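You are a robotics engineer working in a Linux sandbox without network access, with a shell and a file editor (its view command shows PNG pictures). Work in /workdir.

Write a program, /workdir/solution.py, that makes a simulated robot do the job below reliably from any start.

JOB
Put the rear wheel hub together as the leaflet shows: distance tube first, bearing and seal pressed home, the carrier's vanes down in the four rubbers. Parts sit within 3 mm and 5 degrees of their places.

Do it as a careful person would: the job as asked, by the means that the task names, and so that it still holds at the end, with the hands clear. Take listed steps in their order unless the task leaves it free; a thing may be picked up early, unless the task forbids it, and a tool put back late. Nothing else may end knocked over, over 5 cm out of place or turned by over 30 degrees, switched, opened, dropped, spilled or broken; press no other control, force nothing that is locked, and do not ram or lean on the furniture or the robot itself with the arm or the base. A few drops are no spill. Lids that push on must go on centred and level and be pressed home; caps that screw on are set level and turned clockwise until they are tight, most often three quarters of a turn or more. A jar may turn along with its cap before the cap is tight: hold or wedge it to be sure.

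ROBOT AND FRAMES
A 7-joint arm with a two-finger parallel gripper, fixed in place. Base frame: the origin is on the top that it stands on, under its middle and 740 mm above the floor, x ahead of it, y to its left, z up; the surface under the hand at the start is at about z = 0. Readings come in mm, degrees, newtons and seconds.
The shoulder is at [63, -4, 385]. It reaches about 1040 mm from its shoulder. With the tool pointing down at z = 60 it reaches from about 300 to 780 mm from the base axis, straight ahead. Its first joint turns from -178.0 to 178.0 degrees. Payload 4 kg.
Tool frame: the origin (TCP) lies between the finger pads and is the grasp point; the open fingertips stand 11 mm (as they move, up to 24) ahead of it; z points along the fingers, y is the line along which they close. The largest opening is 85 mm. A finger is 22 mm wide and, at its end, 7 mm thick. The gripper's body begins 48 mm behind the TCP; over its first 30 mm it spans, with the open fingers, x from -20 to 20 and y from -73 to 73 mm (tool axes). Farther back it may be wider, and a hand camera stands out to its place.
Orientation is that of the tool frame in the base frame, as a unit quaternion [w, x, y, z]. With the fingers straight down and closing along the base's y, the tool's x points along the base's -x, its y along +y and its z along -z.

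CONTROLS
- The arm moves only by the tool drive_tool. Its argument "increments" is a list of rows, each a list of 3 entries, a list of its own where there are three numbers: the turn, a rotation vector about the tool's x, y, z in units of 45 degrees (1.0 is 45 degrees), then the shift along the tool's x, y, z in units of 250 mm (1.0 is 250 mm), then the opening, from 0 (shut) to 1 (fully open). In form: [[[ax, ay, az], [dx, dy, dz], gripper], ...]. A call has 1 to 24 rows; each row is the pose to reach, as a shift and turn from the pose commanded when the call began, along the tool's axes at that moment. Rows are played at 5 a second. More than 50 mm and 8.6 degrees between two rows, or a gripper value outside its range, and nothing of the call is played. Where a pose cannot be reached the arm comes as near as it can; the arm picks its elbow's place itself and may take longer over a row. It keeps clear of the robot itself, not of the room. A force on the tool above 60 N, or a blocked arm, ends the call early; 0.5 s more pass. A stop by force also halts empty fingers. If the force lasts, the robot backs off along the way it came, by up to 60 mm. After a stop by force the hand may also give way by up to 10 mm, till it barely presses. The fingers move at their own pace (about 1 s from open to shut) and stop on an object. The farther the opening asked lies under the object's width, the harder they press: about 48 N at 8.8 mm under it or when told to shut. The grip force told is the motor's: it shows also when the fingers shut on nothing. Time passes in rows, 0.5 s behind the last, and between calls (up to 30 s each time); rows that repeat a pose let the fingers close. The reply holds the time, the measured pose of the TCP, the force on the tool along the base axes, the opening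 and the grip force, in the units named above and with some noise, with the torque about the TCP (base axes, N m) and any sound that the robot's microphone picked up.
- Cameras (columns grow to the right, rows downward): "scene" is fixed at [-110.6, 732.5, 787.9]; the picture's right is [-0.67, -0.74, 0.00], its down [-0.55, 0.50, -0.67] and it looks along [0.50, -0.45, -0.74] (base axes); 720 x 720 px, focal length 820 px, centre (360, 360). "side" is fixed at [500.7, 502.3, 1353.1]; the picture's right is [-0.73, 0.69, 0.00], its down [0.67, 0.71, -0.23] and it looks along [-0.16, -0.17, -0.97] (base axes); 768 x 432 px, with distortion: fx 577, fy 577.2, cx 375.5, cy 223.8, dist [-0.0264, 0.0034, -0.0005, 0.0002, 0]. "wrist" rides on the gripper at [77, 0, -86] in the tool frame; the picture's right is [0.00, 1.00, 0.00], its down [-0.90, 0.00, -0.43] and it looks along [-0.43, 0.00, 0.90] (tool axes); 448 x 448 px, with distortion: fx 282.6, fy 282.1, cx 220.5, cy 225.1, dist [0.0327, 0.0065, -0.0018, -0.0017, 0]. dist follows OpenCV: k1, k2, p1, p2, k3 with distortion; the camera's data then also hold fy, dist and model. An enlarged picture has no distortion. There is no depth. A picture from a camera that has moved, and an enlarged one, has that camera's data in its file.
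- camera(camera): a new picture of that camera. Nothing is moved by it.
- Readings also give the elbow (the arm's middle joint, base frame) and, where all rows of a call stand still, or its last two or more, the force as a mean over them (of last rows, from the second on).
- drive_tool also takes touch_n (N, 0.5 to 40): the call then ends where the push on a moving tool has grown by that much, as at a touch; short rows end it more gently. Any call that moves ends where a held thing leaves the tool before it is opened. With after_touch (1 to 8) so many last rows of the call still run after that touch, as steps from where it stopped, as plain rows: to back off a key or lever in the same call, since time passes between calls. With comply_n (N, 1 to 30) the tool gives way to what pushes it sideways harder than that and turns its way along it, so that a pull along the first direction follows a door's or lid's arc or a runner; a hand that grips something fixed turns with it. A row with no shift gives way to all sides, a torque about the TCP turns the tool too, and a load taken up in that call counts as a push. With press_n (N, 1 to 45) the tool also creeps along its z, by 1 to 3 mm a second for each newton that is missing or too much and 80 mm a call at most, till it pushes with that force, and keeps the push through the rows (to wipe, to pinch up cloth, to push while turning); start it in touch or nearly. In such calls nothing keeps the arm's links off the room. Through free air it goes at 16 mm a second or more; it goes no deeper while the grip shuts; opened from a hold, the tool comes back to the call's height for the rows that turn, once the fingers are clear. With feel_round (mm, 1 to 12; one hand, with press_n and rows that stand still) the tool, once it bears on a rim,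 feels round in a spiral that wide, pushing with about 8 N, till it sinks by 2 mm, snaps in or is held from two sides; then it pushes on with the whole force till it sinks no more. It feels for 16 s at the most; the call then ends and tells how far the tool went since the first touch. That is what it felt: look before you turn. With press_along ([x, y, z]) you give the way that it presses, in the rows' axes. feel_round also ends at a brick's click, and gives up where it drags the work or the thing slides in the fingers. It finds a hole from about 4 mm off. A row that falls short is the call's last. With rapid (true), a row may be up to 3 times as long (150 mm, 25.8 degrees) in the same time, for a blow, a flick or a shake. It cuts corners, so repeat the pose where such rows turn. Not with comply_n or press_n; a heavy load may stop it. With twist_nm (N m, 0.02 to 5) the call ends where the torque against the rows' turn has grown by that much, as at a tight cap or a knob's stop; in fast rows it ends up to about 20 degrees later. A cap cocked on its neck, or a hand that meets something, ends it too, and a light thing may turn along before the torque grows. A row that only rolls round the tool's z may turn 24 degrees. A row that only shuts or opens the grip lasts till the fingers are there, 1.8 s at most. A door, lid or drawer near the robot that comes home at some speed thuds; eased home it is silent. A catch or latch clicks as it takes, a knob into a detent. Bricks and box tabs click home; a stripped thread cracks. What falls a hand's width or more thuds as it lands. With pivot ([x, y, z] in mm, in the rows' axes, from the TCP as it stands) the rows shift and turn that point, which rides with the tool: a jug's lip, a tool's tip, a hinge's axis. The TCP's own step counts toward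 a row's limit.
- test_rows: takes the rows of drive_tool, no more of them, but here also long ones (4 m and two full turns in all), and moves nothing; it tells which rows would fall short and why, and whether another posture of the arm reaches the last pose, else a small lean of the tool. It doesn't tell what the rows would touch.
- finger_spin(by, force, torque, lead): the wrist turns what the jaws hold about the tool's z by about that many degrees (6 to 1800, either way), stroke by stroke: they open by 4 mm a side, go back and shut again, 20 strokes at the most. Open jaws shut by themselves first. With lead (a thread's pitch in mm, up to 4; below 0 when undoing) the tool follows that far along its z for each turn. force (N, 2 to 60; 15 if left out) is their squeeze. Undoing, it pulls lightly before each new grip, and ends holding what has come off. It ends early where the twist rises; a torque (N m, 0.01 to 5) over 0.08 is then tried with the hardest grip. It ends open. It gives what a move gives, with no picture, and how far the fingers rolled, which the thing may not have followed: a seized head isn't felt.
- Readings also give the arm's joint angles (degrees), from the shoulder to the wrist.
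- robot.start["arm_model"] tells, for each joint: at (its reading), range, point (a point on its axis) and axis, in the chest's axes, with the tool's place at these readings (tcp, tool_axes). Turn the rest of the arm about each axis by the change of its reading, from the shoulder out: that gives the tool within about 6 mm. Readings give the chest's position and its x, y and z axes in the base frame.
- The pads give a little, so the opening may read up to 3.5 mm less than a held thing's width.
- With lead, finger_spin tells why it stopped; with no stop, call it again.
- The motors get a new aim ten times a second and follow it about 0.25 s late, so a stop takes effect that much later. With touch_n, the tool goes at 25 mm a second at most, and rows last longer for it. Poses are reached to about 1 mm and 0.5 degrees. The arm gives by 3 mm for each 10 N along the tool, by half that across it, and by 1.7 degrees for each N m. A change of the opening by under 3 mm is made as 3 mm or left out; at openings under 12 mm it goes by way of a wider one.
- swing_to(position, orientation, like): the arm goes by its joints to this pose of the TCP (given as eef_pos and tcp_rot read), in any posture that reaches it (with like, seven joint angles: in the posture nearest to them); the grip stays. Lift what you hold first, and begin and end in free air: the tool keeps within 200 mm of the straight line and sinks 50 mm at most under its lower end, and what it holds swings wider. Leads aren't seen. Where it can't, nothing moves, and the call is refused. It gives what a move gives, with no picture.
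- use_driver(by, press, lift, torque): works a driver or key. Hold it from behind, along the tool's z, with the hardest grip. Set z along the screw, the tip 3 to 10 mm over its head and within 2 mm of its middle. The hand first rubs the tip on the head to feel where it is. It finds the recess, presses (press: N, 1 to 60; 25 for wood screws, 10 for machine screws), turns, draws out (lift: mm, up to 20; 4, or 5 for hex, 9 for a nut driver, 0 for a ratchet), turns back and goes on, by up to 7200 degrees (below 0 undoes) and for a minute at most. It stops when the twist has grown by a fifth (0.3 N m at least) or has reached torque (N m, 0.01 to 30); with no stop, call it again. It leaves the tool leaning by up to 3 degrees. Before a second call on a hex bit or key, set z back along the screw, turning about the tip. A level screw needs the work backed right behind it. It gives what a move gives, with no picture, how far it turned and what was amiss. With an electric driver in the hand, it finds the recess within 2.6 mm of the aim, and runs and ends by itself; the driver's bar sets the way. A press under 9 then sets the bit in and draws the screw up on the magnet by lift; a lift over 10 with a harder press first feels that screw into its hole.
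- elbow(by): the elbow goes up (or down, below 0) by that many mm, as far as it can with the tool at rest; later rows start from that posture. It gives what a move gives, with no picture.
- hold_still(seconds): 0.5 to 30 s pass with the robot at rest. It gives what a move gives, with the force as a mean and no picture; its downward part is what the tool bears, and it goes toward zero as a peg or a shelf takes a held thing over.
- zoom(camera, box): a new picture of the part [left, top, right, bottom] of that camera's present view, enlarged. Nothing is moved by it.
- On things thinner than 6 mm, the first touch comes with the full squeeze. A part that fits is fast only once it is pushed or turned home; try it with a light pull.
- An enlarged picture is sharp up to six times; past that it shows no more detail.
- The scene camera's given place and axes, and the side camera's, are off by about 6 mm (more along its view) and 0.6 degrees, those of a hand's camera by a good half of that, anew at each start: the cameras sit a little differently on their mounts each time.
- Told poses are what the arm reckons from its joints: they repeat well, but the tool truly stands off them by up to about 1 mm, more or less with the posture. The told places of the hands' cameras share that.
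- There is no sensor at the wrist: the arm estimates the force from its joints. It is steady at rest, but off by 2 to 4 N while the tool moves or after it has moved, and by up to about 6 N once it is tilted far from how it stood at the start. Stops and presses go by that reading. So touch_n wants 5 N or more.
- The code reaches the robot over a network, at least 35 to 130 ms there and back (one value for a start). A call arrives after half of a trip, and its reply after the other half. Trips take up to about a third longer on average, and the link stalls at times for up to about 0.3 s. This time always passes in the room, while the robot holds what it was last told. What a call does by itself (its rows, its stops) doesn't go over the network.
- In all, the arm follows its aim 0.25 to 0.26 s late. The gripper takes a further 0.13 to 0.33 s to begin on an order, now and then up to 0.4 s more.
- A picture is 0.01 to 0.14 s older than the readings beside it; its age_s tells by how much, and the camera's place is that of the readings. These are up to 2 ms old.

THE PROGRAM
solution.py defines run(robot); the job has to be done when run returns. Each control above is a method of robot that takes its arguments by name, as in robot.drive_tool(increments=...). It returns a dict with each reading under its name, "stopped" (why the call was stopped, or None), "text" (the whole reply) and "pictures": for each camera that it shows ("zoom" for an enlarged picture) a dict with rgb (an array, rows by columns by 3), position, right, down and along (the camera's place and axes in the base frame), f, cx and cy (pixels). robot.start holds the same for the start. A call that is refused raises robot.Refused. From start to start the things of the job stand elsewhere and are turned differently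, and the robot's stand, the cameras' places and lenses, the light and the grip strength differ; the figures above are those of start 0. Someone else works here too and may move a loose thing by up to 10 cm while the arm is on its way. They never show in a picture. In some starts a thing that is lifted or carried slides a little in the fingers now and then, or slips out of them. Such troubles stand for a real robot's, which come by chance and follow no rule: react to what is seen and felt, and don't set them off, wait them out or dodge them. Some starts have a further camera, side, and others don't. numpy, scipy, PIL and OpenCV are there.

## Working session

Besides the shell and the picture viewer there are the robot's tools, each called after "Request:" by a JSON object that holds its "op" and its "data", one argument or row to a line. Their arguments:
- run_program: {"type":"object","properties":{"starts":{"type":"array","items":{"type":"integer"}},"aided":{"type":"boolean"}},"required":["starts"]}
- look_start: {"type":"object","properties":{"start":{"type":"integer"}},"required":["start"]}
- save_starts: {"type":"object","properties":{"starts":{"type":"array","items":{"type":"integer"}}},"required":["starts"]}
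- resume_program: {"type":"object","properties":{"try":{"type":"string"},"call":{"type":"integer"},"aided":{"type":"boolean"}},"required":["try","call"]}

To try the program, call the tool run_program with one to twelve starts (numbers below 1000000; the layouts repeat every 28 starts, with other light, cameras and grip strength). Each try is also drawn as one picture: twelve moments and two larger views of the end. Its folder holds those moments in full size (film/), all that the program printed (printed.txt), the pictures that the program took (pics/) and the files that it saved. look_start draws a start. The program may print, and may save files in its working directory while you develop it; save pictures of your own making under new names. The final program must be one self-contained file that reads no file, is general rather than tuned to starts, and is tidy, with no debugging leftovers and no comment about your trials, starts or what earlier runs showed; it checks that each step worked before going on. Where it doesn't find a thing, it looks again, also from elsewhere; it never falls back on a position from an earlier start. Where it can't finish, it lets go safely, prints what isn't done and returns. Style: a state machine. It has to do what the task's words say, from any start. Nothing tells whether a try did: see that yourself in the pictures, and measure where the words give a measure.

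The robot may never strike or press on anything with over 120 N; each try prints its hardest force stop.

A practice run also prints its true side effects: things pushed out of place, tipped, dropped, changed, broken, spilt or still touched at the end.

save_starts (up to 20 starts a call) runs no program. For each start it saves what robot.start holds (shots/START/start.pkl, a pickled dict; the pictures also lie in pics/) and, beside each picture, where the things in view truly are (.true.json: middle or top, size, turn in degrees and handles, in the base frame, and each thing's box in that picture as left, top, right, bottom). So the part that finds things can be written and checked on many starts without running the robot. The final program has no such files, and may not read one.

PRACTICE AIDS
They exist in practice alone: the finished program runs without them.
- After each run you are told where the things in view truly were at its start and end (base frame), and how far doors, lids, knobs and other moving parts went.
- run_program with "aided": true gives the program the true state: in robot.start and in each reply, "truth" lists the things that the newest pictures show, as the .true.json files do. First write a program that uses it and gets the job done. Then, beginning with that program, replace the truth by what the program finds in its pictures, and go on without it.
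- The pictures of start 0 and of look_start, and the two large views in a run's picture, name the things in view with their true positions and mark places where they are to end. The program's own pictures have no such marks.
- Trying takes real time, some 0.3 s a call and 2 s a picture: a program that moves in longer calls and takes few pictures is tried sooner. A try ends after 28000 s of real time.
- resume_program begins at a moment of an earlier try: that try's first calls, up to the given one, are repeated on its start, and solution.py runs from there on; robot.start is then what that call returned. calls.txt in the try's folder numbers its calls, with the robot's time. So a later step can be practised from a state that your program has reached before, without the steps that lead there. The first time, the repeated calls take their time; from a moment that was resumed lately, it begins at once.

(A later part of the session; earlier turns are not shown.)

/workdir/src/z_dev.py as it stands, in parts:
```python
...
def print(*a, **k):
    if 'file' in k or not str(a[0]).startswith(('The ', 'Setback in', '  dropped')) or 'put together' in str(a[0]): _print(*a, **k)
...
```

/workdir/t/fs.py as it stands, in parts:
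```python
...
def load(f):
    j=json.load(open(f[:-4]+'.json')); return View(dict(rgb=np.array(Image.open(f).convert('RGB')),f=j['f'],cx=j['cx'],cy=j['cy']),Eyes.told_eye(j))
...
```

```bash
cd /workdir && cat src/a8_bench.py
```

```text
# ---------------------------------------------------------------- keeping track of the bench

SPOTTING_ORDER = (CARRIER, RUBBER, COLLAR, BEARING, SEAL, TUBE)
WORKING_RADIUS = 600.0      # the job's parts lie this near to the hub
PLAN_HALF = 90              # how far round the hub's axis strays are looked for
QUARTERS = ((0, 0), (0, 1), (1, 0), (1, 1))
# Spin, TCP height, pitch and the hub's x and y in the tool frame.
CALIBRATION_VIEWS = ((0, 200, 0, 0, 0), (0, 125, 0, 0, 0), (90, 125, 0, 0, 0), (90, 190, 0, 45, 50),
                     (-90, 190, 0, 45, -50), (-90, 125, 0, 0, 0), (0, 150, -22, 0, 0))


class Bench:
    """What is known of the hub and of the loose parts, and the looks that find it out."""

    def __init__(self, arm, eyes):
        self.arm, self.eyes = arm, eyes
        self.shape = HUB
        self.hub = upright([*arm.pose[:2, 3], HUB.height])  # its x points into a pocket
        self.wood = {}
        self.leads = []         # likely places of loose parts, as (score, part, pose)
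        self.stood = []         # places where things were seen standing on the bench
        self.flown = [self.hub[:2, 3]]      # the hand's start, and where the hub seemed to be
        self.fallen = {}        # kinds of part that may have fallen over, and near where
        self.views = []
        self.tidy = None        # the hub from above, when nothing lay astray on it

    @property
    def top(self):
        """The hub's pose at the height of its present top."""
        return raised(self.hub, self.shape.height - HUB.height)

    @property
    def trodden(self):
        """Places between which there are no walls, though there may be no bench either."""
        return self.stood + self.flown

    def look_from(self, target, slant, size, sides=None):
        self.arm.travel(viewpoint(self.arm, target[:3, 3], slant, self.trodden, sides))
        return self.eyes.wrist(target[:3, 3], size)

    def stations(self):
        """Places to look from: the hub, then a ring round it."""
        outwards = heading(self.hub[:3, 3] - SHOULDER)
        ring = [shifted(self.hub, 270 * unit(outwards + turn)) for turn in range(30, 390, 60)]
        return [self.hub] + [place for place in ring if apart(place, pose_of(SHOULDER)) > 200
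                             and abs(heading(place[:3, 3] - SHOULDER)) < LEFTMOST]

    # The hub

    def find_hub(self, shapes):
        """Spots the hub in either camera and confirms it from close by."""
        for station in [None] + self.stations():
            views = [] if station is None else [self.look_from(station, 15, 700)]
            for view in [self.eyes.scene()] + views:
                found = spot(view, wood_tint(view), shapes, self.hub[:3, 3], 800)
                for _, self.shape, lead in [find for find in found if find[0] > 0.3][:2]:
                    if self.confirm_hub(lead):
                        return
        raise Setback("the hub is nowhere to be seen")

    def confirm_hub(self, lead):
        self.flown.append(lead[:2, 3])
        view = self.look_from(lead, 20, 420)
        wood = wood_tint(view)
        for score, _, top in spot(view, wood, [self.shape], lead[:3, 3], 140)[:1]:
            if score > 0.3:
                self.hub = pose_of([*top[:2, 3], HUB.height], self.hub[:3, :3])
                self.stood.append(top[:2, 3])
                self.wood.setdefault("wrist", wood)
                return True
        return False

    def calibrate_wrist(self):
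        """Finds the wrist camera's true mount from several views of the hub."""
        views, hubs, misses = [], [], 0
        outwards = heading(self.hub[:3, 3] - SHOULDER)
        for spin, height, pitch, x, y in CALIBRATION_VIEWS:
            rotation = pointing_down(outwards + spin, pitch)
            tool = pose_of([*self.hub[:2, 3], height] - rotation @ [x, y, 0], rotation)
            if self.arm.strain(tool) < 10:
                self.arm.travel(tool, 125 if views else SAFE_HEIGHT)
                view = self.eyes.wrist(self.hub[:3, 3], 150)
                hub, score = fit_hub_freely(view, self.hub)
                if score > 0.4:
                    views.append(view)
                    hubs.append(hub)
                elif (misses := misses + 1) > 1:
                    raise Setback("the hub is not where it was")
        mount, middle = calibrate(views, hubs, self.eyes.told_mount)
        self.hub = upright(middle)
        for view in views:
            view.eye = view.tool @ mount
        if len(views) < 4 or np.mean([apart(fit_standing(view, HUB, self.hub, 3)[0], self.hub)
                                      for view in views]) > 0.6:
            raise Setback("the views of the hub do not agree")
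        self.eyes.mount = mount

    def refit_hub(self, view, slack, guide=None, turn_slack=6):
        """Updates the hub's pose from a close view of its top, or of a part that sits in it.

        Tells whether the hub is in the view.
        """
        guide = guide or self.shape
        pose, score = fit_standing(view, guide, raised(self.hub, guide.home - HUB.height), slack)
        if score < 0.36:
            return False
        if guide is HUB:
            turned, score = fit_turn(view, RIBS, pose, turn_slack)
            if score > 0.4:
                pose = turned
        self.hub = raised(pose, HUB.height - guide.home)
        return True

    def view_hub(self, shapes):
        """A view straight down on the hub, wherever it stands and whichever shape it has now."""
        for _ in range(2):
            view = self.look_from(self.top, 0, 190)
            for self.shape in shapes:
                if self.refit_hub(view, 8, turn_slack=46):
                    return view
            self.find_hub(shapes)
        raise Setback("the hub cannot be made out")

    def seats(self, part):
        """The poses that a part may have in the finished hub."""
        turns = range(0, 360, 90 if part in (RUBBER, CARRIER) else 15)
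        offset = pose_of([POCKET_RADIUS * (part is RUBBER), 0, part.home - HUB.height])
        return [self.hub @ upright([0, 0, 0], turn) @ offset for turn in turns]

    def filled_pockets(self, view):
        """Which pockets look dark from above, beside the hub's rim."""
        def light(pose, points):
            pixels = view.project(apply(pose, points))
            return np.median(sample(view.logs.mean(axis=2), pixels[None]))

        rim = light(self.hub, ring_outline(59.5, 0)[:, 0])
        lobe = ring_outline(6, 0, (1, 17))[:, 0]
        return {index for index, seat in enumerate(self.seats(RUBBER))
                if max(light(seat, lobe), light(seat, lobe * [1, -1, 1])) < rim - 0.8}

    def shows_in_hub(self, view, part):
        """Whether a round part shows on the hub's axis, at about its height."""
        seat = self.seats(part)[0]
        pose, score = fit_standing(view, part, seat, 2)
        face = view.project(apply(pose, ring_outline(np.mean(part.face), 0)))
        if part is SEAL and sample(colours(view, self.wood["wrist"])["red"], face).mean() < 0.4:
            return False
        return score > (0.56 if part is CARRIER else 0.68) and apart(pose, seat) < 2.5

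    def plan_of(self, view, image):
        """An image of a view from above, redrawn in the hub's own axes at 1 mm a pixel."""
        return sample(image, view.project(apply(self.top, level_grid([0, 0], PLAN_HALF, 1, 0))))

    def note_tidy(self, view):
        self.tidy = self.plan_of(view, blurred(view.logs, 0.9)), self.plan_of(view, view.clear)

    def stray_in(self, view, part):
        """Where a part has come to lie on the hub: its middle, the heading across it, its width."""
        now, (before, clear) = self.plan_of(view, blurred(view.logs, 0.9)), self.tidy
        mask = clear * self.plan_of(view, view.clear) > 0.9
        now -= np.median((now - before)[mask], axis=0)
        near = np.ones((3, 3))
        change = np.maximum(now - cv2.dilate(before, near), cv2.erode(before, near) - now)
        mask &= change.max(axis=2) > 0.25
        if part is SEAL:
            mask &= self.plan_of(view, colours(view, self.wood["wrist"])["red"]) > 0.5
        mask = cv2.circle(np.zeros(mask.shape, np.uint8), (PLAN_HALF,) * 2, PLAN_HALF, 1, -1) & mask
        for step, size in ((cv2.MORPH_OPEN, 2), (cv2.MORPH_CLOSE, 9)):
            mask = cv2.morphologyEx(mask, step, np.ones((size, size)))
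        contours = cv2.findContours(mask, cv2.RETR_EXTERNAL, cv2.CHAIN_APPROX_SIMPLE)[0]
        for contour in sorted(contours, key=cv2.contourArea)[-1:]:
            middle, (length, width), turn = cv2.minAreaRect(contour)
            middle = np.subtract(middle, PLAN_HALF)
            if cv2.contourArea(contour) > 130 and np.linalg.norm(middle) < HUB.radius:
                across = heading(self.hub[:, 0]) + turn + 90 * (width < length)
                return apply(self.top, [*middle, 0]), across, min(length, width)
        return None

    # The loose parts

    def note(self, view, camera, middle, half):
        """Adds what a view shows to the leads, and returns those finds, best first."""
        clear = view.clear.copy()
        view.hide_part(self.shape, self.top)
        view.hide(box_corners(*PLATE))
        found = spot(view, self.wood[camera], SPOTTING_ORDER, middle[:3, 3], half, self.fallen)
        view.clear = clear
        found = [find for find in found if find[0] > 0.24
                 and HUB.radius < apart(find[2], self.hub) < WORKING_RADIUS]
        self.stood += [pose[:2, 3] for score, _, pose in found if score > 0.62 and stands(pose)
                       and outside(pose[:, 3], self.stood) > 1]
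        found = [find for find in found if outside(find[2][:, 3], self.trodden) < STRAY + 50]
        self.leads += found
        return sorted(found, key=lambda find: -find[0])

    def survey(self, station):
        """Looks over the bench with both cameras."""
        self.note(self.look_from(station, 15, 700), "wrist", station, 400)
        view = self.eyes.scene()
        wood = self.wood.setdefault("scene", wood_tint(view))
        for score, _, top in spot(view, wood, [self.shape], self.hub[:3, 3], 50)[:1]:
            self.eyes.scene_shift += (score > 0.35) * (self.top - top)[:3, 3]
        for quarter in QUARTERS:
            self.note(self.eyes.scene(quarter), "scene", self.hub, WORKING_RADIUS)
            if station is not self.hub:
                self.note(self.eyes.wrist(quarter), "wrist", station, 400)

    def forget(self, place, part=None):
        self.leads = [lead for lead in self.leads
                      if apart(lead[2], place) > 30 or part not in (None, lead[1])]

    def fit(self, view, part, guess, slack):
        """Fits a part by its edges, or a fallen round one by its patch of colour."""
        if part is RUBBER or stands(guess):
            return fit_standing(view, part, guess, slack)
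        tip = 90 if lean_of(guess) > 45 else 180
        fits = [(pose, score) for score, pose in spot_blobs(
                    view, colours(view, self.wood["wrist"]), part, tip)
                if np.linalg.norm(middle_of(part, pose) - middle_of(part, guess)) < slack + 3]
        return max(fits, key=lambda fit: fit[1], default=(guess, 0))

    def measure(self, part, guess, slack):
        """A resting part's exact pose as seen from where the hand is, and its score."""
        view = self.eyes.wrist(middle_of(part, guess), max(2 * part.radius, part.height) + 50)
        pose, score = self.fit(view, part, guess, slack)
        if part is CARRIER:
            pose, nuts = fit_turn(view, NUTS, pose)
            score = min(score + 0.15, nuts + 0.1)
        return pose, score

    def confirm(self, part, lead, sides):
        """The exact pose of the part at a lead, or None if it is not there."""
        self.views = [self.look_from(lead, CAMERA_SLANT, 340, sides)]
        guesses = [pose for _, kind, pose in self.note(self.views[0], "wrist", lead, 165)
                   if kind is part and np.linalg.norm(
                       middle_of(part, pose) - middle_of(part, lead)) < 35]
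        fits = sorted((self.measure(part, guess, 6) for guess in guesses[:4]),
                      key=lambda fit: -fit[1])
        for pose, score in fits:
            if score > part.sure and stands(pose) and not (part is RUBBER and part in self.fallen):
                return pose
        fits = [(pose, score) for pose, score in fits if score > 0.3]
        return self.confirm_fallen(part, lead, fits) if fits and part in self.fallen else None

    def confirm_fallen(self, part, lead, fits):
        """Decides how a part lies by a second view: along a rubber's slot, else from above."""
        middle = pose_of(middle_of(part, fits[0][0]))
        clear_side = heading((self.views[0].eye - middle)[:, 3])
        along_slot = [side for side in heading(fits[0][0][:, 1]) + np.array([-90, 90])
                      if abs(wrap(side - clear_side)) < 110]
        view = (self.look_from(middle, CAMERA_SLANT, 120, along_slot) if part is RUBBER
                else self.look_from(middle, 0, 120))
        refits = [(*self.fit(view, part, pose, 4), score) for pose, score in fits]
        pose, *scores = max(refits, key=lambda refit: sum(refit[1:]))
        if np.mean(scores) < (0.55 if part is RUBBER else 0.4):
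            return None
        if part is RUBBER:
            return with_bridge_placed(view, pose)
        # On its edge a round part looks alike from both sides; the lead tells how it was set down.
        reversed_ = lean_of(pose) > 45 and pose[:3, 2] @ lead[:3, 2] < 0
        return turned_over(part, pose) if reversed_ else pose

    def shows_back(self, part, pose):
        """Whether it is the bearing with its shield up, where the leaflet shows its balls."""
        view = self.views[0]
        ring = view.project(apply(pose, ring_outline(SHIELD_RADIUS, 0)))
        green = sample(tints(view.logs) - self.wood["wrist"], ring)[..., 0]
        return part is BEARING and stands(pose) and np.median(green) < -0.15

    def find(self, part):
        """The part's pose, or None. Follows the leads and surveys the bench when they run out.

        A good lead that comes up again gets a second look, from the hub's side.
        """
        followed = []

        def looks_at(pose):
            return sum(apart(pose, other) < 30 for other in followed)

        for station in [None, *self.fallen.get(part, ()), *self.stations()]:
            if station is not None:
                self.survey(station)
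            for _ in range(4):
                leads = [(score - apart(pose, self.hub) / 3000, pose)
                         for score, kind, pose in self.leads
                         if kind is part and looks_at(pose) <= (score > 0.5)]
                if not leads:
                    break
                _, lead = max(leads, key=lambda lead: lead[0])
                hub_side = heading((self.hub - lead)[:, 3]) + np.array([0, -30, 30])
                self.forget(lead, part)
                pose = self.confirm(part, lead, hub_side if looks_at(lead) else None)
                if pose is not None:
                    self.stood += [pose[:2, 3]] * int(stands(pose))
                    return turned_over(part, pose) if self.shows_back(part, pose) else pose
                followed.append(lead)
        self.fallen.setdefault(part, [])
        return None

    def free_space(self, views, middle, half, part, pose):
        """The room that is free once a part is taken. Shiny parts can look like the bench."""
        shiny = [(kind, lead) for score, kind, lead in self.leads
                 if kind in (TUBE, COLLAR) and score > 0.6 and apart(lead, pose) > 25]
        return FreeSpace(views, self.wood["wrist"], middle[:3, 3], half, (self.shape, self.top),
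                         shiny, without=(part, pose))

    def room_round(self, part, pose):
        """The free room round a part that has just been found; a fallen one needs more."""
        if stands(pose):
            self.views.append(self.look_from(pose, 0, 380))
        else:
            along = 90 * unit(next(grips_of(part, pose))[0].yaw)
            self.views += [self.look_from(shifted(pose, side * along), 0, 700) for side in (-1, 1)]
        return self.free_space(self.views, pose, 180 if stands(pose) else 290, part, pose)

    def room_to_park(self, part, pose):
        """The free room round the hub, and the places in it for a part, as (point, room)."""
        between = shifted(self.hub, 150 * unit(heading((pose - self.hub)[:, 3])))
        views = self.views + [self.look_from(target, 0, 700) for target in (between, self.hub)]
        space = self.free_space(views, self.hub, 450, part, pose)
        points = level_grid(self.hub[:3, 3], 300, 25, 0).reshape(-1, 3)
        points = points[[outside(point, self.stood) < 10 for point in points]]
        room = np.minimum(space.seen_gaps(points), space.solid_gaps(points) - 15) - part.radius
        return space, [(points[index], room[index])
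                       for index in np.argsort(-room) if room[index] > 10]
```

```bash
cd /workdir && cat src/a9_job.py
```

```text
# ---------------------------------------------------------------- the state machine

MOST_SETBACKS = 8           # for each part
MOST_PARKINGS = 12
MOST_SEARCHES = 3
MOST_PRESSES = 2
HEAVY_REACH = 805.0         # farther out the shoulder cannot lift the carrier
# A part that catches on the rim of its seat is tried again so far along the tool's x and y.
NUDGES = ((0, 0), (-0.7, 0), (-0.4, 0.6), (-0.4, -0.6), (0.4, 0.6), (0.4, -0.6), (-1.3, 0))


class Job:
    """Each state is a method that returns the next state."""

    def __init__(self, robot):
        self.arm = Arm(robot)
        self.eyes = Eyes(robot, self.arm)
        self.bench = Bench(self.arm, self.eyes)
        # The last two arise where a picture shows too little to fit anything to.
        self.troubles = (Setback, robot.Refused, ValueError, cv2.error)
        self.todo = list(LEAFLET_ORDER)
        self.calibrated = False
        self.setbacks = 0
        self.place = None       # where the part stands on the bench
        self.grasp = None
        self.taken_at = None    # the tool's pose when it took the part
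        self.held = None        # the part's pose in the tool frame
        self.parking = None     # where to stand the part, to take it anew
        self.space = None       # the free room on the way there
        self.seat = 0           # which of the part's seats it goes into
        self.grip_setbacks = 0
        self.catches = 0
        self.parkings = 0
        self.searches = 0
        self.failed_grasps = []
        self.presses = 0        # since the part was let go in its seat
        self.pressed = False    # whether the last press brought it home
        self.astray = False     # whether it may have been left anywhere on the hub
        self.stray = None
        self.giving_up = False
        self.pockets = set()    # those whose rubbers are pressed home

    @property
    def part(self):
        return self.todo[0]

    def run(self):
        closing = {self.put_back: self.set_down, self.set_down: self.withdraw, self.withdraw: None}
        state = self.find_hub
        while state:
            try:
                state = state()
            except self.troubles as trouble:
                print(f"Setback in {state.__name__}: {trouble}.")
                self.setbacks += 1
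                state = (closing.get(state, self.withdraw) if self.giving_up else
                         self.recover if self.setbacks <= MOST_SETBACKS else self.give_up)
        missing = ", ".join(part.name for part in self.todo)
        print(f"Not done: {missing}." if missing else "The hub is put together.")

    def find_hub(self):
        self.arm.rise(SAFE_HEIGHT)
        self.bench.find_hub([HUB])
        return self.calibrate

    def calibrate(self):
        self.bench.calibrate_wrist()
        self.calibrated = True
        return self.inspect_hub

    def inspect_hub(self):
        """Sees from above whether the present part is seated, astray on the hub, or neither."""
        part, bench = self.part, self.bench
        capped = CARRIER not in self.todo or (part is CARRIER and self.pressed)
        view = bench.view_hub([CAPPED_HUB] if capped else [HUB] + [CAPPED_HUB] * (part is CARRIER))
        if part is RUBBER:
            seated = self.presses and self.seat in bench.filled_pockets(view)
        else:
            seated = (self.presses or self.astray) and bench.shows_in_hub(view, part)
        if seated and self.pressed:
            bench.note_tidy(view)
            return self.tick_off
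        if seated and self.presses < MOST_PRESSES:
            return self.press_home
        if self.pressed:
            raise Setback("it does not show in its seat")
        if not (self.presses or self.astray):
            bench.note_tidy(view)
        self.presses, self.stray = 0, bench.stray_in(view, part)
        return self.find_part if self.stray is None else self.take_off_hub

    def tick_off(self):
        part = self.todo.pop(0)
        print(f"The {part.name} is in its place.")
        if part is RUBBER:
            self.pockets.add(self.seat)
        self.setbacks = self.parkings = self.searches = self.presses = 0
        self.astray = self.pressed = False
        return self.find_part if self.todo else self.withdraw

    def take_off_hub(self):
        """Takes a part that lies astray on the hub, by what stands above all that belongs there."""
        arm, part = self.arm, self.part
        middle, across, width = self.stray
        outwards = heading(middle - self.bench.top[:3, 3])
        radius = apart(pose_of(middle), self.bench.top)
        floor = max(part.entry, RUBBER.home * (part is RUBBER)) + 1
        flat_seal = part is SEAL and width > 28
        if self.bench.shape is CAPPED_HUB and radius > 28:
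            # On the sprocket the fingers have to pass by the boss.
            middle = middle + unit(outwards) * max((48 if flat_seal else 38) - radius, 0)
            floor, across = (SPROCKET_HEIGHT if flat_seal else NUT_HEIGHT) + 1.5, outwards + 90
        tool = min((pose_of([*middle[:2], floor + fingertip(0)], pointing_down(across + turn))
                    for turn in (-90, 90)), key=arm.strain)
        arm.opening = min(max(width, part.width) + 24, WIDEST)
        arm.travel(raised(tool, 65))
        if arm.lower(tool[2, 3]) > 2:
            arm.lift(4)
        arm.grip(SEAL_SQUASHED if flat_seal else 0)
        arm.lift(30, step=6)
        if arm.width < 4 or arm.squeeze < 1.5:
            print(f"The {part.name} could not be taken off the hub.")
            return self.find_part
        arm.load = arm.width
        return self.put_back

    def find_part(self):
        self.arm.rise(SAFE_HEIGHT + 30 * self.arm.flipped)
        self.arm.unflip()
        self.arm.opening = WIDEST
        self.place = self.bench.find(self.part)
        self.grip_setbacks = self.catches = 0
        return self.feel_fingers if self.place is None else self.plan_grasp

    def feel_fingers(self):
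        """A part that is nowhere to be seen may be caught on a finger."""
        self.arm.grip(0)
        if self.arm.width > 4 and self.taken_at is not None:
            self.arm.load = self.arm.width
            return self.put_back
        print(f"The {self.part.name} is nowhere to be seen.")
        self.searches += 1
        self.arm.opening = WIDEST
        return self.inspect_hub if self.searches < MOST_SEARCHES else self.give_up

    def open_seats(self):
        return {index: seat for index, seat in enumerate(self.bench.seats(self.part))
                if self.part is not RUBBER or index not in self.pockets}

    def plan_grasp(self):
        """Chooses how to take the part, and where to stand it if that grip cannot put it in."""
        def further_cost(grasp, held):
            failures = sum(abs(wrap(grasp.yaw - other.yaw)) < 20
                           and abs(grasp.pitch - other.pitch) < 8 for other in self.failed_grasps)
            return 5 * failures ** 2 + (
                choose_placing(self.arm, self.open_seats(), held)[0] if grasp.direct else 0)

        space = self.bench.room_round(self.part, self.place)
        self.grasp = choose_grasp(self.arm, space, self.part, self.place, further_cost)
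        if self.grasp is None:
            raise Setback("it is out of reach")
        self.parking = None
        return self.approach if self.grasp.direct else self.plan_parking

    def plan_parking(self):
        held = inverse(self.grasp.tool(self.part, self.place)) @ self.place
        self.space, places = self.bench.room_to_park(self.part, self.place)
        self.parking = choose_parking(self.arm, self.space, self.part, self.grasp, held, places)
        if self.parking is None:
            raise Setback("there is no room to take it anew")
        return self.approach

    def approach(self):
        """Brings the open fingers round the part, looking again on the way down."""
        arm, part = self.arm, self.part
        top = 2 * middle_of(part, self.place)[2]

        def over_part(gap):
            tool = self.grasp.tool(part, self.place)
            return raised(tool, top + gap - apply(tool, finger_corners(arm.opening))[:, 2].min())

        gaps = (max(72 - top, 20), 8)
        self.failed_grasps.append(self.grasp)   # until it proves good
        arm.opening = self.grasp.opening
        arm.travel(over_part(gaps[0]))
        for gap in gaps:
            if gap != gaps[0] and arm.lower(over_part(gap)[2, 3]) > 3:
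                raise Setback("the hand met something on the way down")
            if stands(self.place):
                self.place, score = self.bench.measure(part, self.place, 5)
                if score < 0.25:
                    self.failed_grasps.pop()
                    raise Setback("it is no longer where it was")
            arm.settle(over_part(gap))
        if arm.lower(self.grasp.tool(part, self.place)[2, 3]) > 2:
            raise Setback("the fingers met something beside it")
        return self.take

    def take(self):
        self.arm.grip(self.grasp.shut)
        self.taken_at, self.stray, self.astray = self.arm.pose, None, False
        self.held = inverse(self.arm.pose) @ self.place
        self.arm.load = self.grasp.width
        self.arm.check_hold()
        self.failed_grasps = []
        self.bench.forget(self.place)
        too_far = np.hypot(*self.arm.pose[:2, 3]) - HEAVY_REACH
        if self.part is CARRIER and too_far > 0:
            inwards = too_far * unit(heading(-self.arm.pose[:, 3]))
            self.arm.move(raised(shifted(self.arm.aim, inwards), 3), step=6)
        self.arm.lift(15, step=8)
        return self.carry

    def look_in_hand(self, size):
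        """Updates how the part is held; returns the view, with the part hidden."""
        top = (self.arm.pose @ self.held)[:3, 3]
        view = self.eyes.wrist(top - [0, 0, self.part.height / 3], size)
        pose, score = fit_held(view, self.part, view.tool @ self.held)
        if score < 0.3:
            raise Setback("it cannot be made out in the hand")
        self.held = inverse(view.tool) @ pose
        view.hide_part(self.part, pose)
        return view

    def carry(self):
        if self.parking is not None:
            return self.park
        self.arm.rise(CARRY_HEIGHT)
        self.look_in_hand(2 * self.part.radius + 50)
        strain, self.seat = choose_placing(self.arm, self.open_seats(), self.held)
        if not np.isfinite(strain):
            raise Setback("the hand cannot bring it to its seat")
        return self.align

    def tool_at(self, top):
        """The tool's pose that has the part over its seat, with its top at this height."""
        seat = raised(self.bench.seats(self.part)[self.seat], top - self.part.home)
        return seat @ inverse(self.held) @ pose_of([*NUDGES[self.catches % len(NUDGES)], 0])

    def align(self):
        """Sees the part and the hub in one picture and brings the one over the other."""
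        arm, part = self.arm, self.part
        hover = max(part.entry, RUBBER.home * bool(self.pockets)) + part.height + 8
        # The carrier would hide the hub, so the hub is seen from beside it.
        tool = self.tool_at(hover + 12)
        back = (65 - self.grasp.pitch) * (part is CARRIER)
        arm.travel(shifted(tool, -back * unit(heading(tool[:, 0]))), CARRY_HEIGHT)
        if part is CARRIER:
            view = self.eyes.wrist(self.bench.hub[:3, 3], 170)
            view.hide_part(part, view.tool @ self.held)
            if not self.bench.refit_hub(view, 5):
                raise Setback("the hub is not where it was")
        for _ in range(4):
            arm.settle(self.tool_at(hover))
            view = self.look_in_hand(2 * part.radius + 90)
            if part is not CARRIER and not self.bench.refit_hub(view, 4):
                raise Setback("the hub is not where it was")
            if part is COLLAR:
                self.bench.refit_hub(view, 0.6, SEAL)
            if apart(self.tool_at(hover), arm.pose) < 1.4:
                arm.settle(self.tool_at(hover))
                return self.insert
        raise Setback("it does not come to rest over its seat")

    def insert(self):
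        """Lowers the part as far as the fingers can follow it."""
        arm, part = self.arm, self.part
        finger_drop = -apply(inverse(self.held), finger_corners(arm.width))[:, 2].min()
        top = max(part.home - 1, part.entry + part.clearance + finger_drop)
        height = self.tool_at(top)[2, 3]
        way_in = part.entry + part.height - top
        for push in part.pushes:
            left = arm.lower(height - 1.2, touch=push, step=min(push / 4, 4)) - 1.2
            if not 1.5 < left < way_in + 1:
                break
        if left < max(1.8, way_in / 2):
            return self.let_go
        self.catches += 1
        if self.catches % len(NUDGES) == 0:
            raise Setback("it does not go into its seat")
        return self.align

    def release(self, margin):
        """Opens by a margin and lifts off. A finger that stands in the seal goes to its middle."""
        self.arm.load = None
        self.arm.grip(self.arm.width + (6.4 if self.arm.width < 14 else margin))
        self.arm.lift(self.part.depth + 12)

    def let_go(self):
        self.release(8)
        return self.press_home

    def park(self):
        """Stands the part on the bench, to take it anew."""
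        tool = self.parking @ inverse(self.held)
        height = choose_height(self.arm, self.space, self.part, self.held, tool,
                               SAFE_HEIGHT if self.grasp.tipping else CARRY_HEIGHT)
        self.arm.travel(raised(tool, 65), height)
        if not 2 < self.arm.lower(tool[2, 3] - 8) < (25 if self.grasp.tipping else 16):
            raise Setback("it does not meet the bench where it should")
        self.release(self.grasp.opening - self.arm.width)
        self.bench.leads.append((1.0, self.part, self.parking))
        self.parkings += 1
        return self.inspect_hub if self.parkings < MOST_PARKINGS else self.give_up

    def press_home(self):
        """Presses on the part with the fingertips, harder till it is at its height or snaps."""
        arm, part = self.arm, self.part
        seat = self.bench.seats(part)[self.seat if part is RUBBER else 0]
        tip = fingertip(part.press_opening)
        yaws = (heading(seat[:, 0]) + np.array([-90, 90]) if part is RUBBER
                else tilt_and_yaw(arm.aim)[1] + np.arange(0, 360, 30))
        tools = [pose_of(seat[:3, 3] + [0, 0, tip + 32], pointing_down(yaw)) for yaw in yaws]
        tool = min(tools, key=lambda tool: arm.strain(tool)
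                   + np.linalg.norm(tool[:3, 0] - arm.aim[:3, 0]))
        arm.rise(tool[2, 3])
        arm.opening = part.press_opening
        arm.move(tool)
        arm.settle(tool)
        arm.heard = ""
        self.presses += 1
        if arm.lower(part.home + tip - 4.5) < 2:
            self.presses = MOST_PRESSES
            raise Setback("the fingers do not feel it in its seat")
        for force in part.press_forces:
            proud = arm.press(force) - tip - part.home
            if "snap" in arm.heard or proud < (-2 if part.snaps else 1):
                break
        arm.lift(25)
        if proud > (2 if "snap" in arm.heard else 0.7 if part.snaps else 1.5):
            raise Setback(f"it stands {proud:.1f} mm proud")
        self.pressed = True
        return self.inspect_hub

    def recover(self):
        """Goes on with a part that is still held; else clears the hand and looks anew."""
        self.arm.grip(self.arm.opening)
        self.pressed = False
        if self.arm.holding:
            self.grip_setbacks += 1
            return self.carry if self.grip_setbacks < 2 and self.stray is None else self.put_back
        if self.arm.load is not None or self.presses:
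            self.bench.fallen[self.part] = [upright([*self.arm.pose[:2, 3], 0])]
            self.astray = True
        self.arm.load = None
        self.arm.grip(max(self.arm.opening, self.arm.width + 6))
        self.arm.rise(SAFE_HEIGHT)
        return self.inspect_hub if self.calibrated else self.find_hub

    def put_back(self):
        """Brings the part back over the place that it was taken from."""
        self.arm.travel(raised(self.taken_at, 80), CARRY_HEIGHT)
        return self.set_down

    def set_down(self):
        """Lowers the part till it touches, however it is held, and lets go."""
        arm = self.arm
        arm.lower(arm.pose[2, 3] + 2 - apply(arm.pose, finger_corners(arm.width))[:, 2].min())
        self.release(20)
        self.bench.fallen[self.part] = [upright([*arm.pose[:2, 3], 0])]
        self.parkings += 1
        self.giving_up |= self.parkings >= MOST_PARKINGS
        return self.withdraw if self.giving_up else self.inspect_hub

    def give_up(self):
        self.giving_up = True
        return self.put_back if self.arm.holding else self.withdraw

    def withdraw(self):
        if self.arm.load is not None:
            self.release(20)
        self.arm.rise(SAFE_HEIGHT)


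def run(robot):
    Job(robot).run()
```

```bash
cd /workdir && python3 - <<'E'
import pickle,glob,json,numpy as np
s=pickle.load(open('shots/0/start.pkl','rb'))
am=s['arm_model']
print(am if not isinstance(am,dict) else {k:v for k,v in am.items()})
for n in range(28):
    fs=glob.glob(f'shots/{n}/pics/*scene*.true.json')+glob.glob(f'shots/{n}/*scene*.true.json')
    if not fs: print(n,'none'); continue
    t=json.load(open(fs[0]))
    items=t if isinstance(t,list) else t.get('things',t)
    for it in (items if isinstance(items,list) else items.values()):
        if 'hub' in it.get('name',''):
            p=it.get('middle') or it.get('top')
            print(n,it['name'],p,round(float(np.hypot(p[0]-60,p[1]))))
E
cat runs/053_start196/printed.txt | tail -5; ls t
```

```text
{'at': [38.98, 33.94, -8.24, 85.06, 5.31, 61.41, 131.75], 'range': [[-175.0, 175.0], [-126.0, 126.0], [-175.0, 175.0], [2.0, 145.0], [-175.0, 175.0], [-117.0, 117.0], [-175.0, 175.0]], 'point': [[60.0, 0.0, -128.3], [63.4, -4.2, 0.0], [158.7, 64.7, 174.6], [245.4, 143.1, 349.6], [362.5, 284.2, 250.3], [424.2, 353.7, 199.5], [424.1, 353.6, 32.1]], 'axis': [[0.0, 0.0, 1.0], [-0.629, 0.7774, 0.0], [-0.434, -0.3512, -0.8296], [-0.7149, 0.6946, 0.08], [-0.5835, -0.6558, 0.4791], [-0.7475, 0.6642, -0.0012], [-0.0005, 0.0013, 1.0]], 'slides': [False, False, False, False, False, False, False], 'tcp': [424.2, 353.4, -110.0], 'tool_axes': [[-1.0, -0.0022, -0.0005], [-0.0022, 1.0, -0.0013], [0.0005, -0.0013, -1.0]]}
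Not done: distance tube, bearing, rubber, rubber, rubber, rubber, sprocket carrier, dust seal, collar.
clock 103 calls 86 pics 31 real 100
a.png
b.png
bias.py
c.png
cal47.py
cal47b.py
cal7.pkl
calall.py
chk.py
cmpblob.py
conf.py
core.py
crop.py
d1.py
d2.py
d3.py
d4.py
d5.py
d6.py
d7.py
ds.py
e8.npy
e8b.npy
ed.py
face.py
face2.py
flip.sh
fs.py
ls.py
ls2.py
lying.py
lying2.py
lying3.py
m1.py
m2.py
m3.py
m4.py
m5.py
m6.py
m7.py
m8.py
m9.py
margins.py
rub.pkl
rv.py
sb.sh
slides.py
slips.py
turns.py
x.pyTraceback (most recent call last):
  File "<stdin>", line 13, in <module>
TypeError: 'NoneType' object is not subscriptable
```

View /workdir/runs/053_start196/film.png

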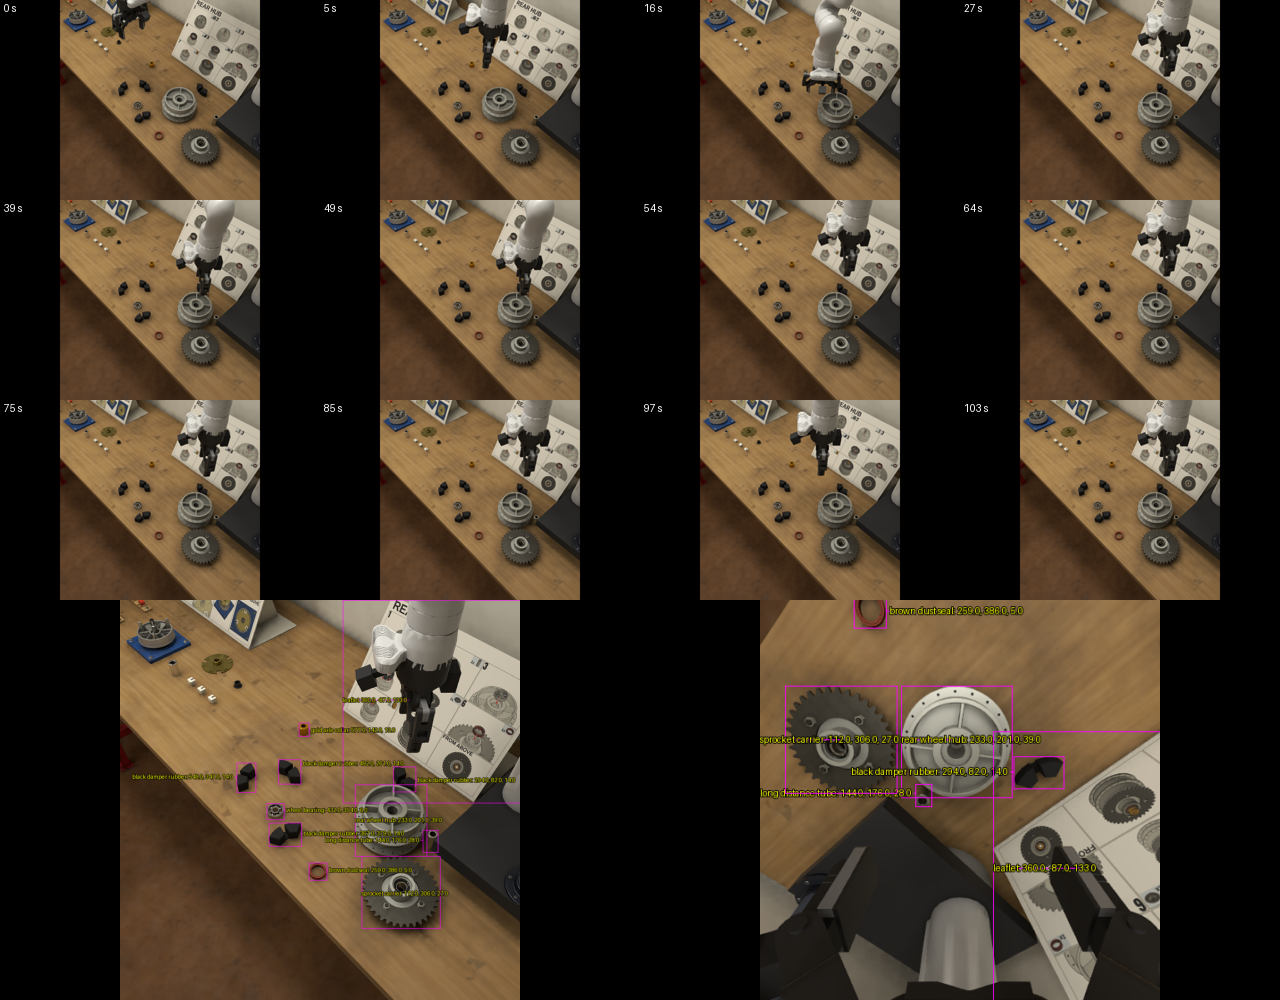

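```bash
cd /workdir && python3 - <<'E'
import pickle,glob,json,numpy as np
for n in range(28):
    fs=glob.glob(f'shots/{n}/pics/*scene*.true.json')+glob.glob(f'shots/{n}/*scene*.true.json')
    if not fs: print(n,'none'); continue
    t=json.load(open(fs[0]))
    if n==0: print(str(t)[:600])
    items=t if isinstance(t,list) else t.get('things',t)
    for it in (items if isinstance(items,list) else items.values()):
        if it.get('name','').endswith('wheel hub'):
            p=[v for k,v in it.items() if k.startswith('middle') or k.startswith('pos')][0]
            print(n,it['name'],p,round(float(np.hypot(p[0]-60,p[1]))))
E
cat src/z_dev.py | head -120
```

```text
{'time_s': 0.0, 'things': [{'name': 'rear wheel hub', 'centre': [299.0, 231.0, 39.0], 'size': [146.0, 146.0, 78.0], 'yaw': -96.0, 'tilt': 0, 'foot_top_z': [0.0, 78.0], 'box': [379, 314, 503, 437]}, {'name': 'long distance tube', 'centre': [144.0, 176.0, 28.0], 'size': [20.0, 20.0, 55.0], 'yaw': 48.0, 'tilt': 0, 'foot_top_z': [0.0, 55.0], 'box': [557, 410, 583, 452]}, {'name': 'sprocket carrier', 'centre': [112.0, 306.0, 27.0], 'size': [145.0, 145.0, 54.0], 'yaw': 6.0, 'tilt': 0, 'foot_top_z': [0.0, 54.0], 'box': [448, 456, 589, 580]}, {'name': 'gold axle collar', 'centre': [577.0, 142.0, 13.0]


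# ================= development only
import pickle, time, traceback
from PIL import Image
np.set_printoptions(suppress=True, linewidth=200, precision=1)
DEV = dict(clock=0, truth=[], n=0, log=open('log.txt', 'w'), views=[], ids={})
def L(*a):
    print('%6.1f' % DEV['clock'], *a, file=DEV['log'], flush=True)
def P(p): return '%s y%.1f l%.1f' % (p[:3, 3], heading(p[:, 0]), lean_of(p))
def _truth(part, pose):
    T = [t for t in DEV['truth'] if t['name'].split()[-1] == part.name.split()[-1]]
    if not T: return ''
    c = apply(pose, [0, 0, -part.height / 2])
    t = min(T, key=lambda t: np.linalg.norm(c - t['centre']))
    return 'err %s yaw %s tilt %s' % (c - t['centre'], t['yaw'], t['tilt'])
def _save(view, outline, pose, tag):
    im = view.rgb.copy()
    for u in np.int32(np.round(view.project(apply(pose, outline[:, 0])))):
        if 0 <= u[0] < im.shape[1] and 0 <= u[1] < im.shape[0]: im[u[1], u[0]] = (0, 255, 0)
    DEV['n'] += 1
    Image.fromarray(im).save('f%03d_%s.jpg' % (DEV['n'], tag), quality=92)
    DEV['views'].append(dict(n=DEV['n'], tag=tag, pic=DEV['ids'][id(view.rgb)][0], f=view.focal, c=view.centre, eye=view.eye, tool=view.tool, pose=pose, w=DEV.get('w'), truth=DEV['truth']))
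    return 'f%03d' % DEV['n']
def _wrap_fit(name):
    f = globals()[name]
    def g(view, part, pose, *a):
        r = f(view, part, pose, *a) 
        if name == 'fit_turn':
            L('   turn %.1f s%.2f' % (heading(r[0][:, 0]), r[1]))
        else:
            L('  ', name, part.name, P(r[0]), 'moved', (r[0] - pose)[:3, 3], 's%.2f' % r[1], _truth(part, r[0]),
              _save(view, outline_of(part, view, r[0]), r[0], name[4:] + '_' + part.name.split()[-1]))
        return r
    globals()[name] = g
for _n in ('fit_standing', 'fit_held', 'fit_turn'): _wrap_fit(_n)
def _wrap(cls, name, show):
    f = getattr(cls, name)
    def g(self, *a, **k):
        r = f(self, *a, **k); L('  ', name, show(self, r, *a)); return r
    g.__name__ = name
    setattr(cls, name, g)
_wrap(Arm, 'lower', lambda s, r, *a: 'left %.1f push %.1f at %s off %s %s' % (r, s.push, s.pose[:3, 3], (s.pose - DEV.get('goal', s.pose))[:2, 3], s.stopped[:30]))
_drive = Arm.drive
def _dr(self, path, **k):
    r = _drive(self, path, **k); DEV.setdefault('trace', []).append('%s>%s' % ((self.aim - path[-1] * 0)[:3, 3], (self.pose - self.aim)[:3, 3])); return r
Arm.drive = _dr
_settle = Arm.settle
def _se(self, goal, *a, **k):
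    DEV['trace'] = []; DEV['goal'] = goal; _settle(self, goal, *a, **k); None
Arm.settle = _se
_wrap(Arm, 'settle', lambda s, r, g, *a: 'res %s %s' % ((g - s.pose)[:3, 3], vector_of(g[:3, :3] @ s.pose[:3, :3].T)))
_wrap(Arm, 'press', lambda s, r, *a: '%s z %.1f push %.1f %s %s' % (a, r, s.push, s.heard[:40].strip(), s.stopped[:60]))
_wrap(Arm, 'grip', lambda s, r, *a: '%s w %.1f f %.0f %s' % (a, s.width, s.squeeze, s.stopped[:60]))
_wrap(Arm, 'travel', lambda s, r, *a: '%s q %s' % (P(s.pose), np.round(s.joints).astype(int)))
_wrap(Bench, 'note', lambda s, r, *a: '%s %s' % (a[1], [(k.name.split()[-1][:4], round(float(c), 2), int(p[0, 3]), int(p[1, 3])) for c, k, p in r[:9]]))
_bfit = Bench.fit
def _bf(self, view, part, guess, slack):
    r = _bfit(self, view, part, guess, slack)
    if not (part is RUBBER or stands(guess)):
        L('   blob', part.name, middle_of(part, r[0]), 'up', r[0][:3, 2], 's%.2f' % r[1], _truth(part, r[0]), _save(view, outline_of(part, view, r[0]), r[0], 'blob_' + part.name.split()[-1]))
    return r
Bench.fit = _bf
def _pockets(s, r, view):
    light = lambda pose, pts: np.median(sample(view.logs.mean(axis=2), view.project(apply(pose, pts))[None]))
    lobe = ring_outline(6, 0, (1, 17))[:, 0]; rim = light(s.hub, ring_outline(59.5, 0)[:, 0])
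    return '%s %s' % (r, [(round(float(light(q, lobe) - rim), 2), round(float(light(q, lobe * [1, -1, 1]) - rim), 2)) for q in s.seats(RUBBER)])
_wrap(Bench, 'filled_pockets', _pockets)
def _shows(s, r, view, part):
    face = view.project(apply(s.seats(part)[0], ring_outline(np.mean(part.face), 0)))
    return '%s %s tint %.2f' % (part.name, r, sample(colours(view, s.wood["wrist"])[part.colour], face).mean())
_wrap(Bench, 'shows_in_hub', _shows)
_cg = choose_grasp
def choose_grasp(arm, space, part, pose, *a):
    t0 = time.time(); g = _cg(arm, space, part, pose, *a)
    if g:
        pts = apply(g.tool(part, pose), hand_points(g.opening)); c = space.seen_gaps(pts); low = pts[:, 2] < 65
        L('   grasp yaw %.0f pitch %d tipping %d w %.0f aside %.0f direct %d t%.1f' % (g.yaw, g.pitch, g.tipping, g.width, g.aside, g.direct, time.time() - t0), 'gaps %.0f %.0f solid %.0f' % (c[low].min(initial=99), c[~low].min(initial=99), space.solid_gaps(pts).min()))
    return g
_cp = choose_parking
def choose_parking(arm, space, part, grasp, held, places):
    t0 = time.time(); p = _cp(arm, space, part, grasp, held, places)
    if p is not None:
        tool = p @ inverse(held); pts = apply(tool, hand_points(grasp.opening)); c = space.seen_gaps(pts); low = pts[:, 2] < 65
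        L('   parking', middle_of(part, p), 'up', p[:3, 2], 'of', len(places), 'strain %.1f t%.1f' % (arm.strain(tool), time.time() - t0), 'gaps %.0f %.0f solid %.0f' % (c[low].min(initial=99), c[~low].min(initial=99), space.solid_gaps(pts).min()))
    return p
_ch = choose_height
def choose_height(*a):
    t0 = time.time(); h = _ch(*a); L('   height', h, 'of', a[-1], 't%.1f' % (time.time() - t0)); return h
_wb = with_bridge_placed
def with_bridge_placed(view, pose):
    r = _wb(view, pose)
    own, other = (silhouette_of(view, RUBBER_BODIES, e) for e in (pose, pose @ twist([0, 0, -28, 180, 0, 0])))
    B = [cv2.erode(a & (1 - b), np.ones((5, 5))) > 0 for a, b in ((own, other), (other, own))]
    L('   bridge', None if r is None else r[:3, 2], [(int(b.sum()), round(float(np.median(view.logs[b, 0] - view.logs[b, 2])), 2) if b.any() else 0) for b in B], _truth(RUBBER, pose)[-8:]); return r
def _state(name):
    f = getattr(Job, name)
    def g(self):
        DEV['part'] = self.todo[0].name.split()[-1] if self.todo else ''
        L(name.upper(), self.todo[0].name if self.todo else '', 'call', DEV.get('calls'))
        try: return f(self)
        except self.troubles as e:
            L('!! SETBACK', e); raise
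    g.__name__ = name
    setattr(Job, name, g)
for _n, _f in list(vars(Job).items()):
    if callable(_f) and _f.__code__.co_argcount == 1 and _n not in ('run', 'holding', 'open_seats', 'release'): _state(_n)
try: DROPS
except NameError: DROPS = {}
_carry = Job.carry
def carry(self):
    name = self.part.name.split()[-1]; arm = self.arm
    rng = DEV.setdefault('rng', np.random.default_rng(int(abs(self.bench.hub[0, 3]) * 1000)))
    if self.parking is None and DROPS.get(name) and rng.random() < (0.6 if name == 'rubber' and not SCATTER else 1):
        lean = DROPS[name].pop(0)
        arm.rise(rng.uniform(110, 170))
        try: arm.move(arm.aim @ twist([0, 0, 0, *(lean * unit(rng.choice([90., 270.]) + rng.uniform(-25, 25)))]))
        except Setback: pass
        shut = arm.opening; arm.grip(arm.width + 14); arm.grip(shut); L('   DROPPED', name)
        print('  dropped', name); raise Setback('dropped')Traceback (most recent call last):
  File "<stdin>", line 10, in <module>
IndexError: list index out of range
```

```bash
cd /workdir && python3 - <<'E'
import pickle,glob,json,numpy as np
o=[]
for n in range(28):
    fs=glob.glob(f'shots/{n}/pics/*scene*.true.json')+glob.glob(f'shots/{n}/*scene*.true.json')
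    if not fs: print(n,'none'); continue
    t=json.load(open(fs[0]))
    for it in t['things']:
        if it['name'].endswith('wheel hub'):
            p=it['centre']; o.append((n,round(float(np.hypot(p[0]-60,p[1])))))
print(o)
E
sed -n 120,230p src/z_dev.py; cat build.sh; grep -l "the hub is not where it was" runs/0[345]*/log.txt | wc -l; ls -d runs/0[345]*_start* | wc -l
```

```text
14 none
15 none
16 none
17 none
18 none
19 none
20 none
21 none
22 none
23 none
24 none
25 none
26 none
27 none
[(0, 332), (1, 466), (2, 417), (3, 467), (4, 455), (5, 436), (6, 426), (7, 416), (8, 482), (9, 474), (10, 456), (11, 401), (12, 450), (13, 461)]
        print('  dropped', name); raise Setback('dropped')
    return _carry(self)
Job.carry = carry
try: SCATTER
except NameError: SCATTER = None
if SCATTER:
    MOST_SETBACKS = 4
    _init, _pg, _conf = Job.__init__, Job.plan_grasp, Bench.confirm
    def init(self, robot):
        _init(self, robot); self.todo = [dict(tube=TUBE, collar=COLLAR, seal=SEAL, rubber=RUBBER, bearing=BEARING)[n] for n, _ in SCATTER] + [CARRIER]
        DEV['leans'] = [l for _, l in SCATTER]; DEV['others'] = []; arm_drop(self)
    def arm_drop(self):
        DROPS.clear(); DEV['others'] = []; DEV['sure'] = True
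        if DEV['leans']: DROPS[self.part.name.split()[-1]] = [DEV['leans'].pop(0)]
    def next_part(self):
        self.todo.pop(0); self.setbacks = self.parkings = 0; self.bench.fallen = {}; arm_drop(self)
        return self.find_part if self.part is not CARRIER else self.withdraw
    def plan_grasp(self):
        if not any(DROPS.values()) and stands(self.place):
            L('   UP AGAIN', self.part.name, _truth(self.part, self.place)); return next_part(self)
        if any(DROPS.values()): DEV['others'] = [t for t in DEV['all'].values() if np.linalg.norm(t - self.place[:2, 3]) > 15]
        return _pg(self)
    def confirm(self, part, lead, sides):
        if part is RUBBER and not any(DROPS.values()) and any(np.linalg.norm(t - lead[:2, 3]) < 25 for t in DEV['others']): return None
        return _conf(self, part, lead, sides)
    _gu = Job.give_up
    def give_up(self):
        L('   GAVE UP', self.part.name); _gu(self); return next_part(self)
    Job.__init__, Job.plan_grasp, Bench.confirm, Job.give_up = init, plan_grasp, confirm, give_up
try: HUBDROPS
except NameError: HUBDROPS = {}
_align = Job.align
def align(self):
    name = self.part.name.split()[-1]; arm = self.arm
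    rng = DEV.setdefault('rng', np.random.default_rng(int(abs(self.bench.hub[0, 3]) * 1000)))
    if HUBDROPS.get(name) and rng.random() < (0.6 if name == 'rubber' else 1):
        HUBDROPS[name] -= 1
        tool = self.tool_at(self.part.entry + self.part.height + 16)
        tool = shifted(tool, self.bench.hub[:3, 3] * [1, 1, 0] - (tool @ self.held)[:3, 3] * [1, 1, 0] + 50 * np.sqrt(rng.random()) * unit(rng.uniform(0, 360)))
        arm.travel(raised(tool, rng.uniform(0, 0.3) * max(205 - tool[2, 3], 0)) @ twist([0, 0, 0, 0, 0, rng.uniform(-40, 40)]), CARRY_HEIGHT)
        shut = arm.opening; arm.grip(arm.width + (6.4 if name == 'seal' else 10)); arm.lift(25); arm.grip(shut); L('   DROPPED over hub', name)
        raise Setback('dropped')
    return _align(self)
Job.align = align
_si = Bench.stray_in
def stray_in(self, view, part):
    r = _si(self, view, part)
    now, before = self.plan_of(view, blurred(view.logs, 0.9)), self.tidy[0]
    if np.abs(now - before).max() > 0:
        im = np.hstack([np.exp(before) - 6, np.exp(now) - 6]).clip(0, 255).astype(np.uint8)
        if r is not None:
            m = apply(inverse(self.top), r[0])[:2] + PLAN_HALF + [2 * PLAN_HALF + 1, 0]; d = unit(r[1] - heading(self.hub[:, 0]))[:2] * r[2] / 2
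            cv2.line(im, np.int32(m - d), np.int32(m + d), (0, 255, 0))
        DEV['n'] += 1; Image.fromarray(im).save('f%03d_stray.png' % DEV['n'])
        L('   stray', r, 'f%03d' % DEV['n'], [(t['name'].split()[-1], np.array(t['centre']) - self.hub[:3, 3] * [1, 1, 0], t['tilt']) for t in DEV['truth'] if t['name'].split()[-1] == DEV.get('part')][:4])
    return r
Bench.stray_in = stray_in
try: SKIP
except NameError: SKIP = 0
if SKIP:
    _init0 = Job.__init__
    def init0(self, robot):
        _init0(self, robot); self.todo = self.todo[SKIP:]; self.calibrated = SKIP > 6
    Job.__init__ = init0
_sb = Bench.shows_back
try: FLIP
except NameError: FLIP = 0
def shows_back(self, part, pose):
    r = _sb(self, part, pose)
    if part is BEARING and stands(pose):
        v = self.views[0]; g = sample(tints(v.logs) - self.wood["wrist"], v.project(apply(pose, ring_outline(SHIELD_RADIUS, 0))))[..., 0]
        L('   redness %.2f' % np.median(g), _truth(part, pose))
        if r: DEV['flipped'] = True
        if FLIP and not DEV.get('flipped'): return True
    return r
Bench.shows_back = shows_back
if FLIP:
    _init1, _to = Job.__init__, Job.tick_off
    def init1(self, robot):
        _init1(self, robot); self.todo = [BEARING, CARRIER]; self.bench.fallen[BEARING] = []
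    def tick_off(self):
        _to(self); return self.withdraw
    Job.__init__, Job.tick_off = init1, tick_off
class Spy:
    def __init__(self, robot): self._r = robot
    def __getattr__(self, name):
        f = getattr(self._r, name)
        if name in ('start', 'Refused'): return f
        def g(**k):
            r = f(**k); DEV['clock'] = r.get('clock', DEV['clock']); DEV['calls'] = DEV.get('calls', 0) + 1; DEV['w'] = r.get('grip_width') or DEV.get('w', 85)
            if name in ('zoom', 'camera'):
                DEV['truth'] = r.get('truth') or []; DEV['pics'] = DEV.get('pics', 0) + 1
                for t in DEV['truth']:
                    if 'rubber' in t['name']: DEV.setdefault('all', {})[tuple(t['centre'][:2])] = np.array(t['centre'][:2])
                for p in r['pictures'].values(): DEV['ids'][id(p['rgb'])] = (DEV['pics'], p['rgb'])
            h = r.get('text', '').partition('heard:')[2].strip()
            if 'short' in r.get('text', ''): L('   ~ SHORT', r['text'][r['text'].find('short') - 80:][:260].replace('\n', ' '), np.round(r['joint angles']).astype(int))
            if h or (r.get('stopped') and 'touch_n' not in k): L('   ~', name, 'heard', h[:50], 'stop', r.get('stopped'), 'w', r.get('grip_width'), r.get('eef_pos'))
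            return r
        return g
_print = print
def print(*a, **k):
    if 'file' in k or not str(a[0]).startswith(('The ', 'Setback in', '  dropped')) or 'put together' in str(a[0]): _print(*a, **k)
def run(robot):
    t0 = time.time()
    try: Job(Spy(robot)).run()
    except Exception: L(traceback.format_exc()); print(traceback.format_exc()[-700:])
    print('clock %.0f calls %d pics %d real %.0f' % (DEV['clock'], DEV['calls'], DEV['pics'], time.time() - t0))
    pickle.dump(DEV['views'], open('views.pkl', 'wb'))
#!/bin/sh
cd /workdir
cat src/a[1-9]*.py > solution.py
if [ "$1" = dev ]; then echo "$2" >> solution.py; cat src/z_dev.py >> solution.py; fi
python3 -m py_compile solution.py && wc -l solution.py
6
136
```

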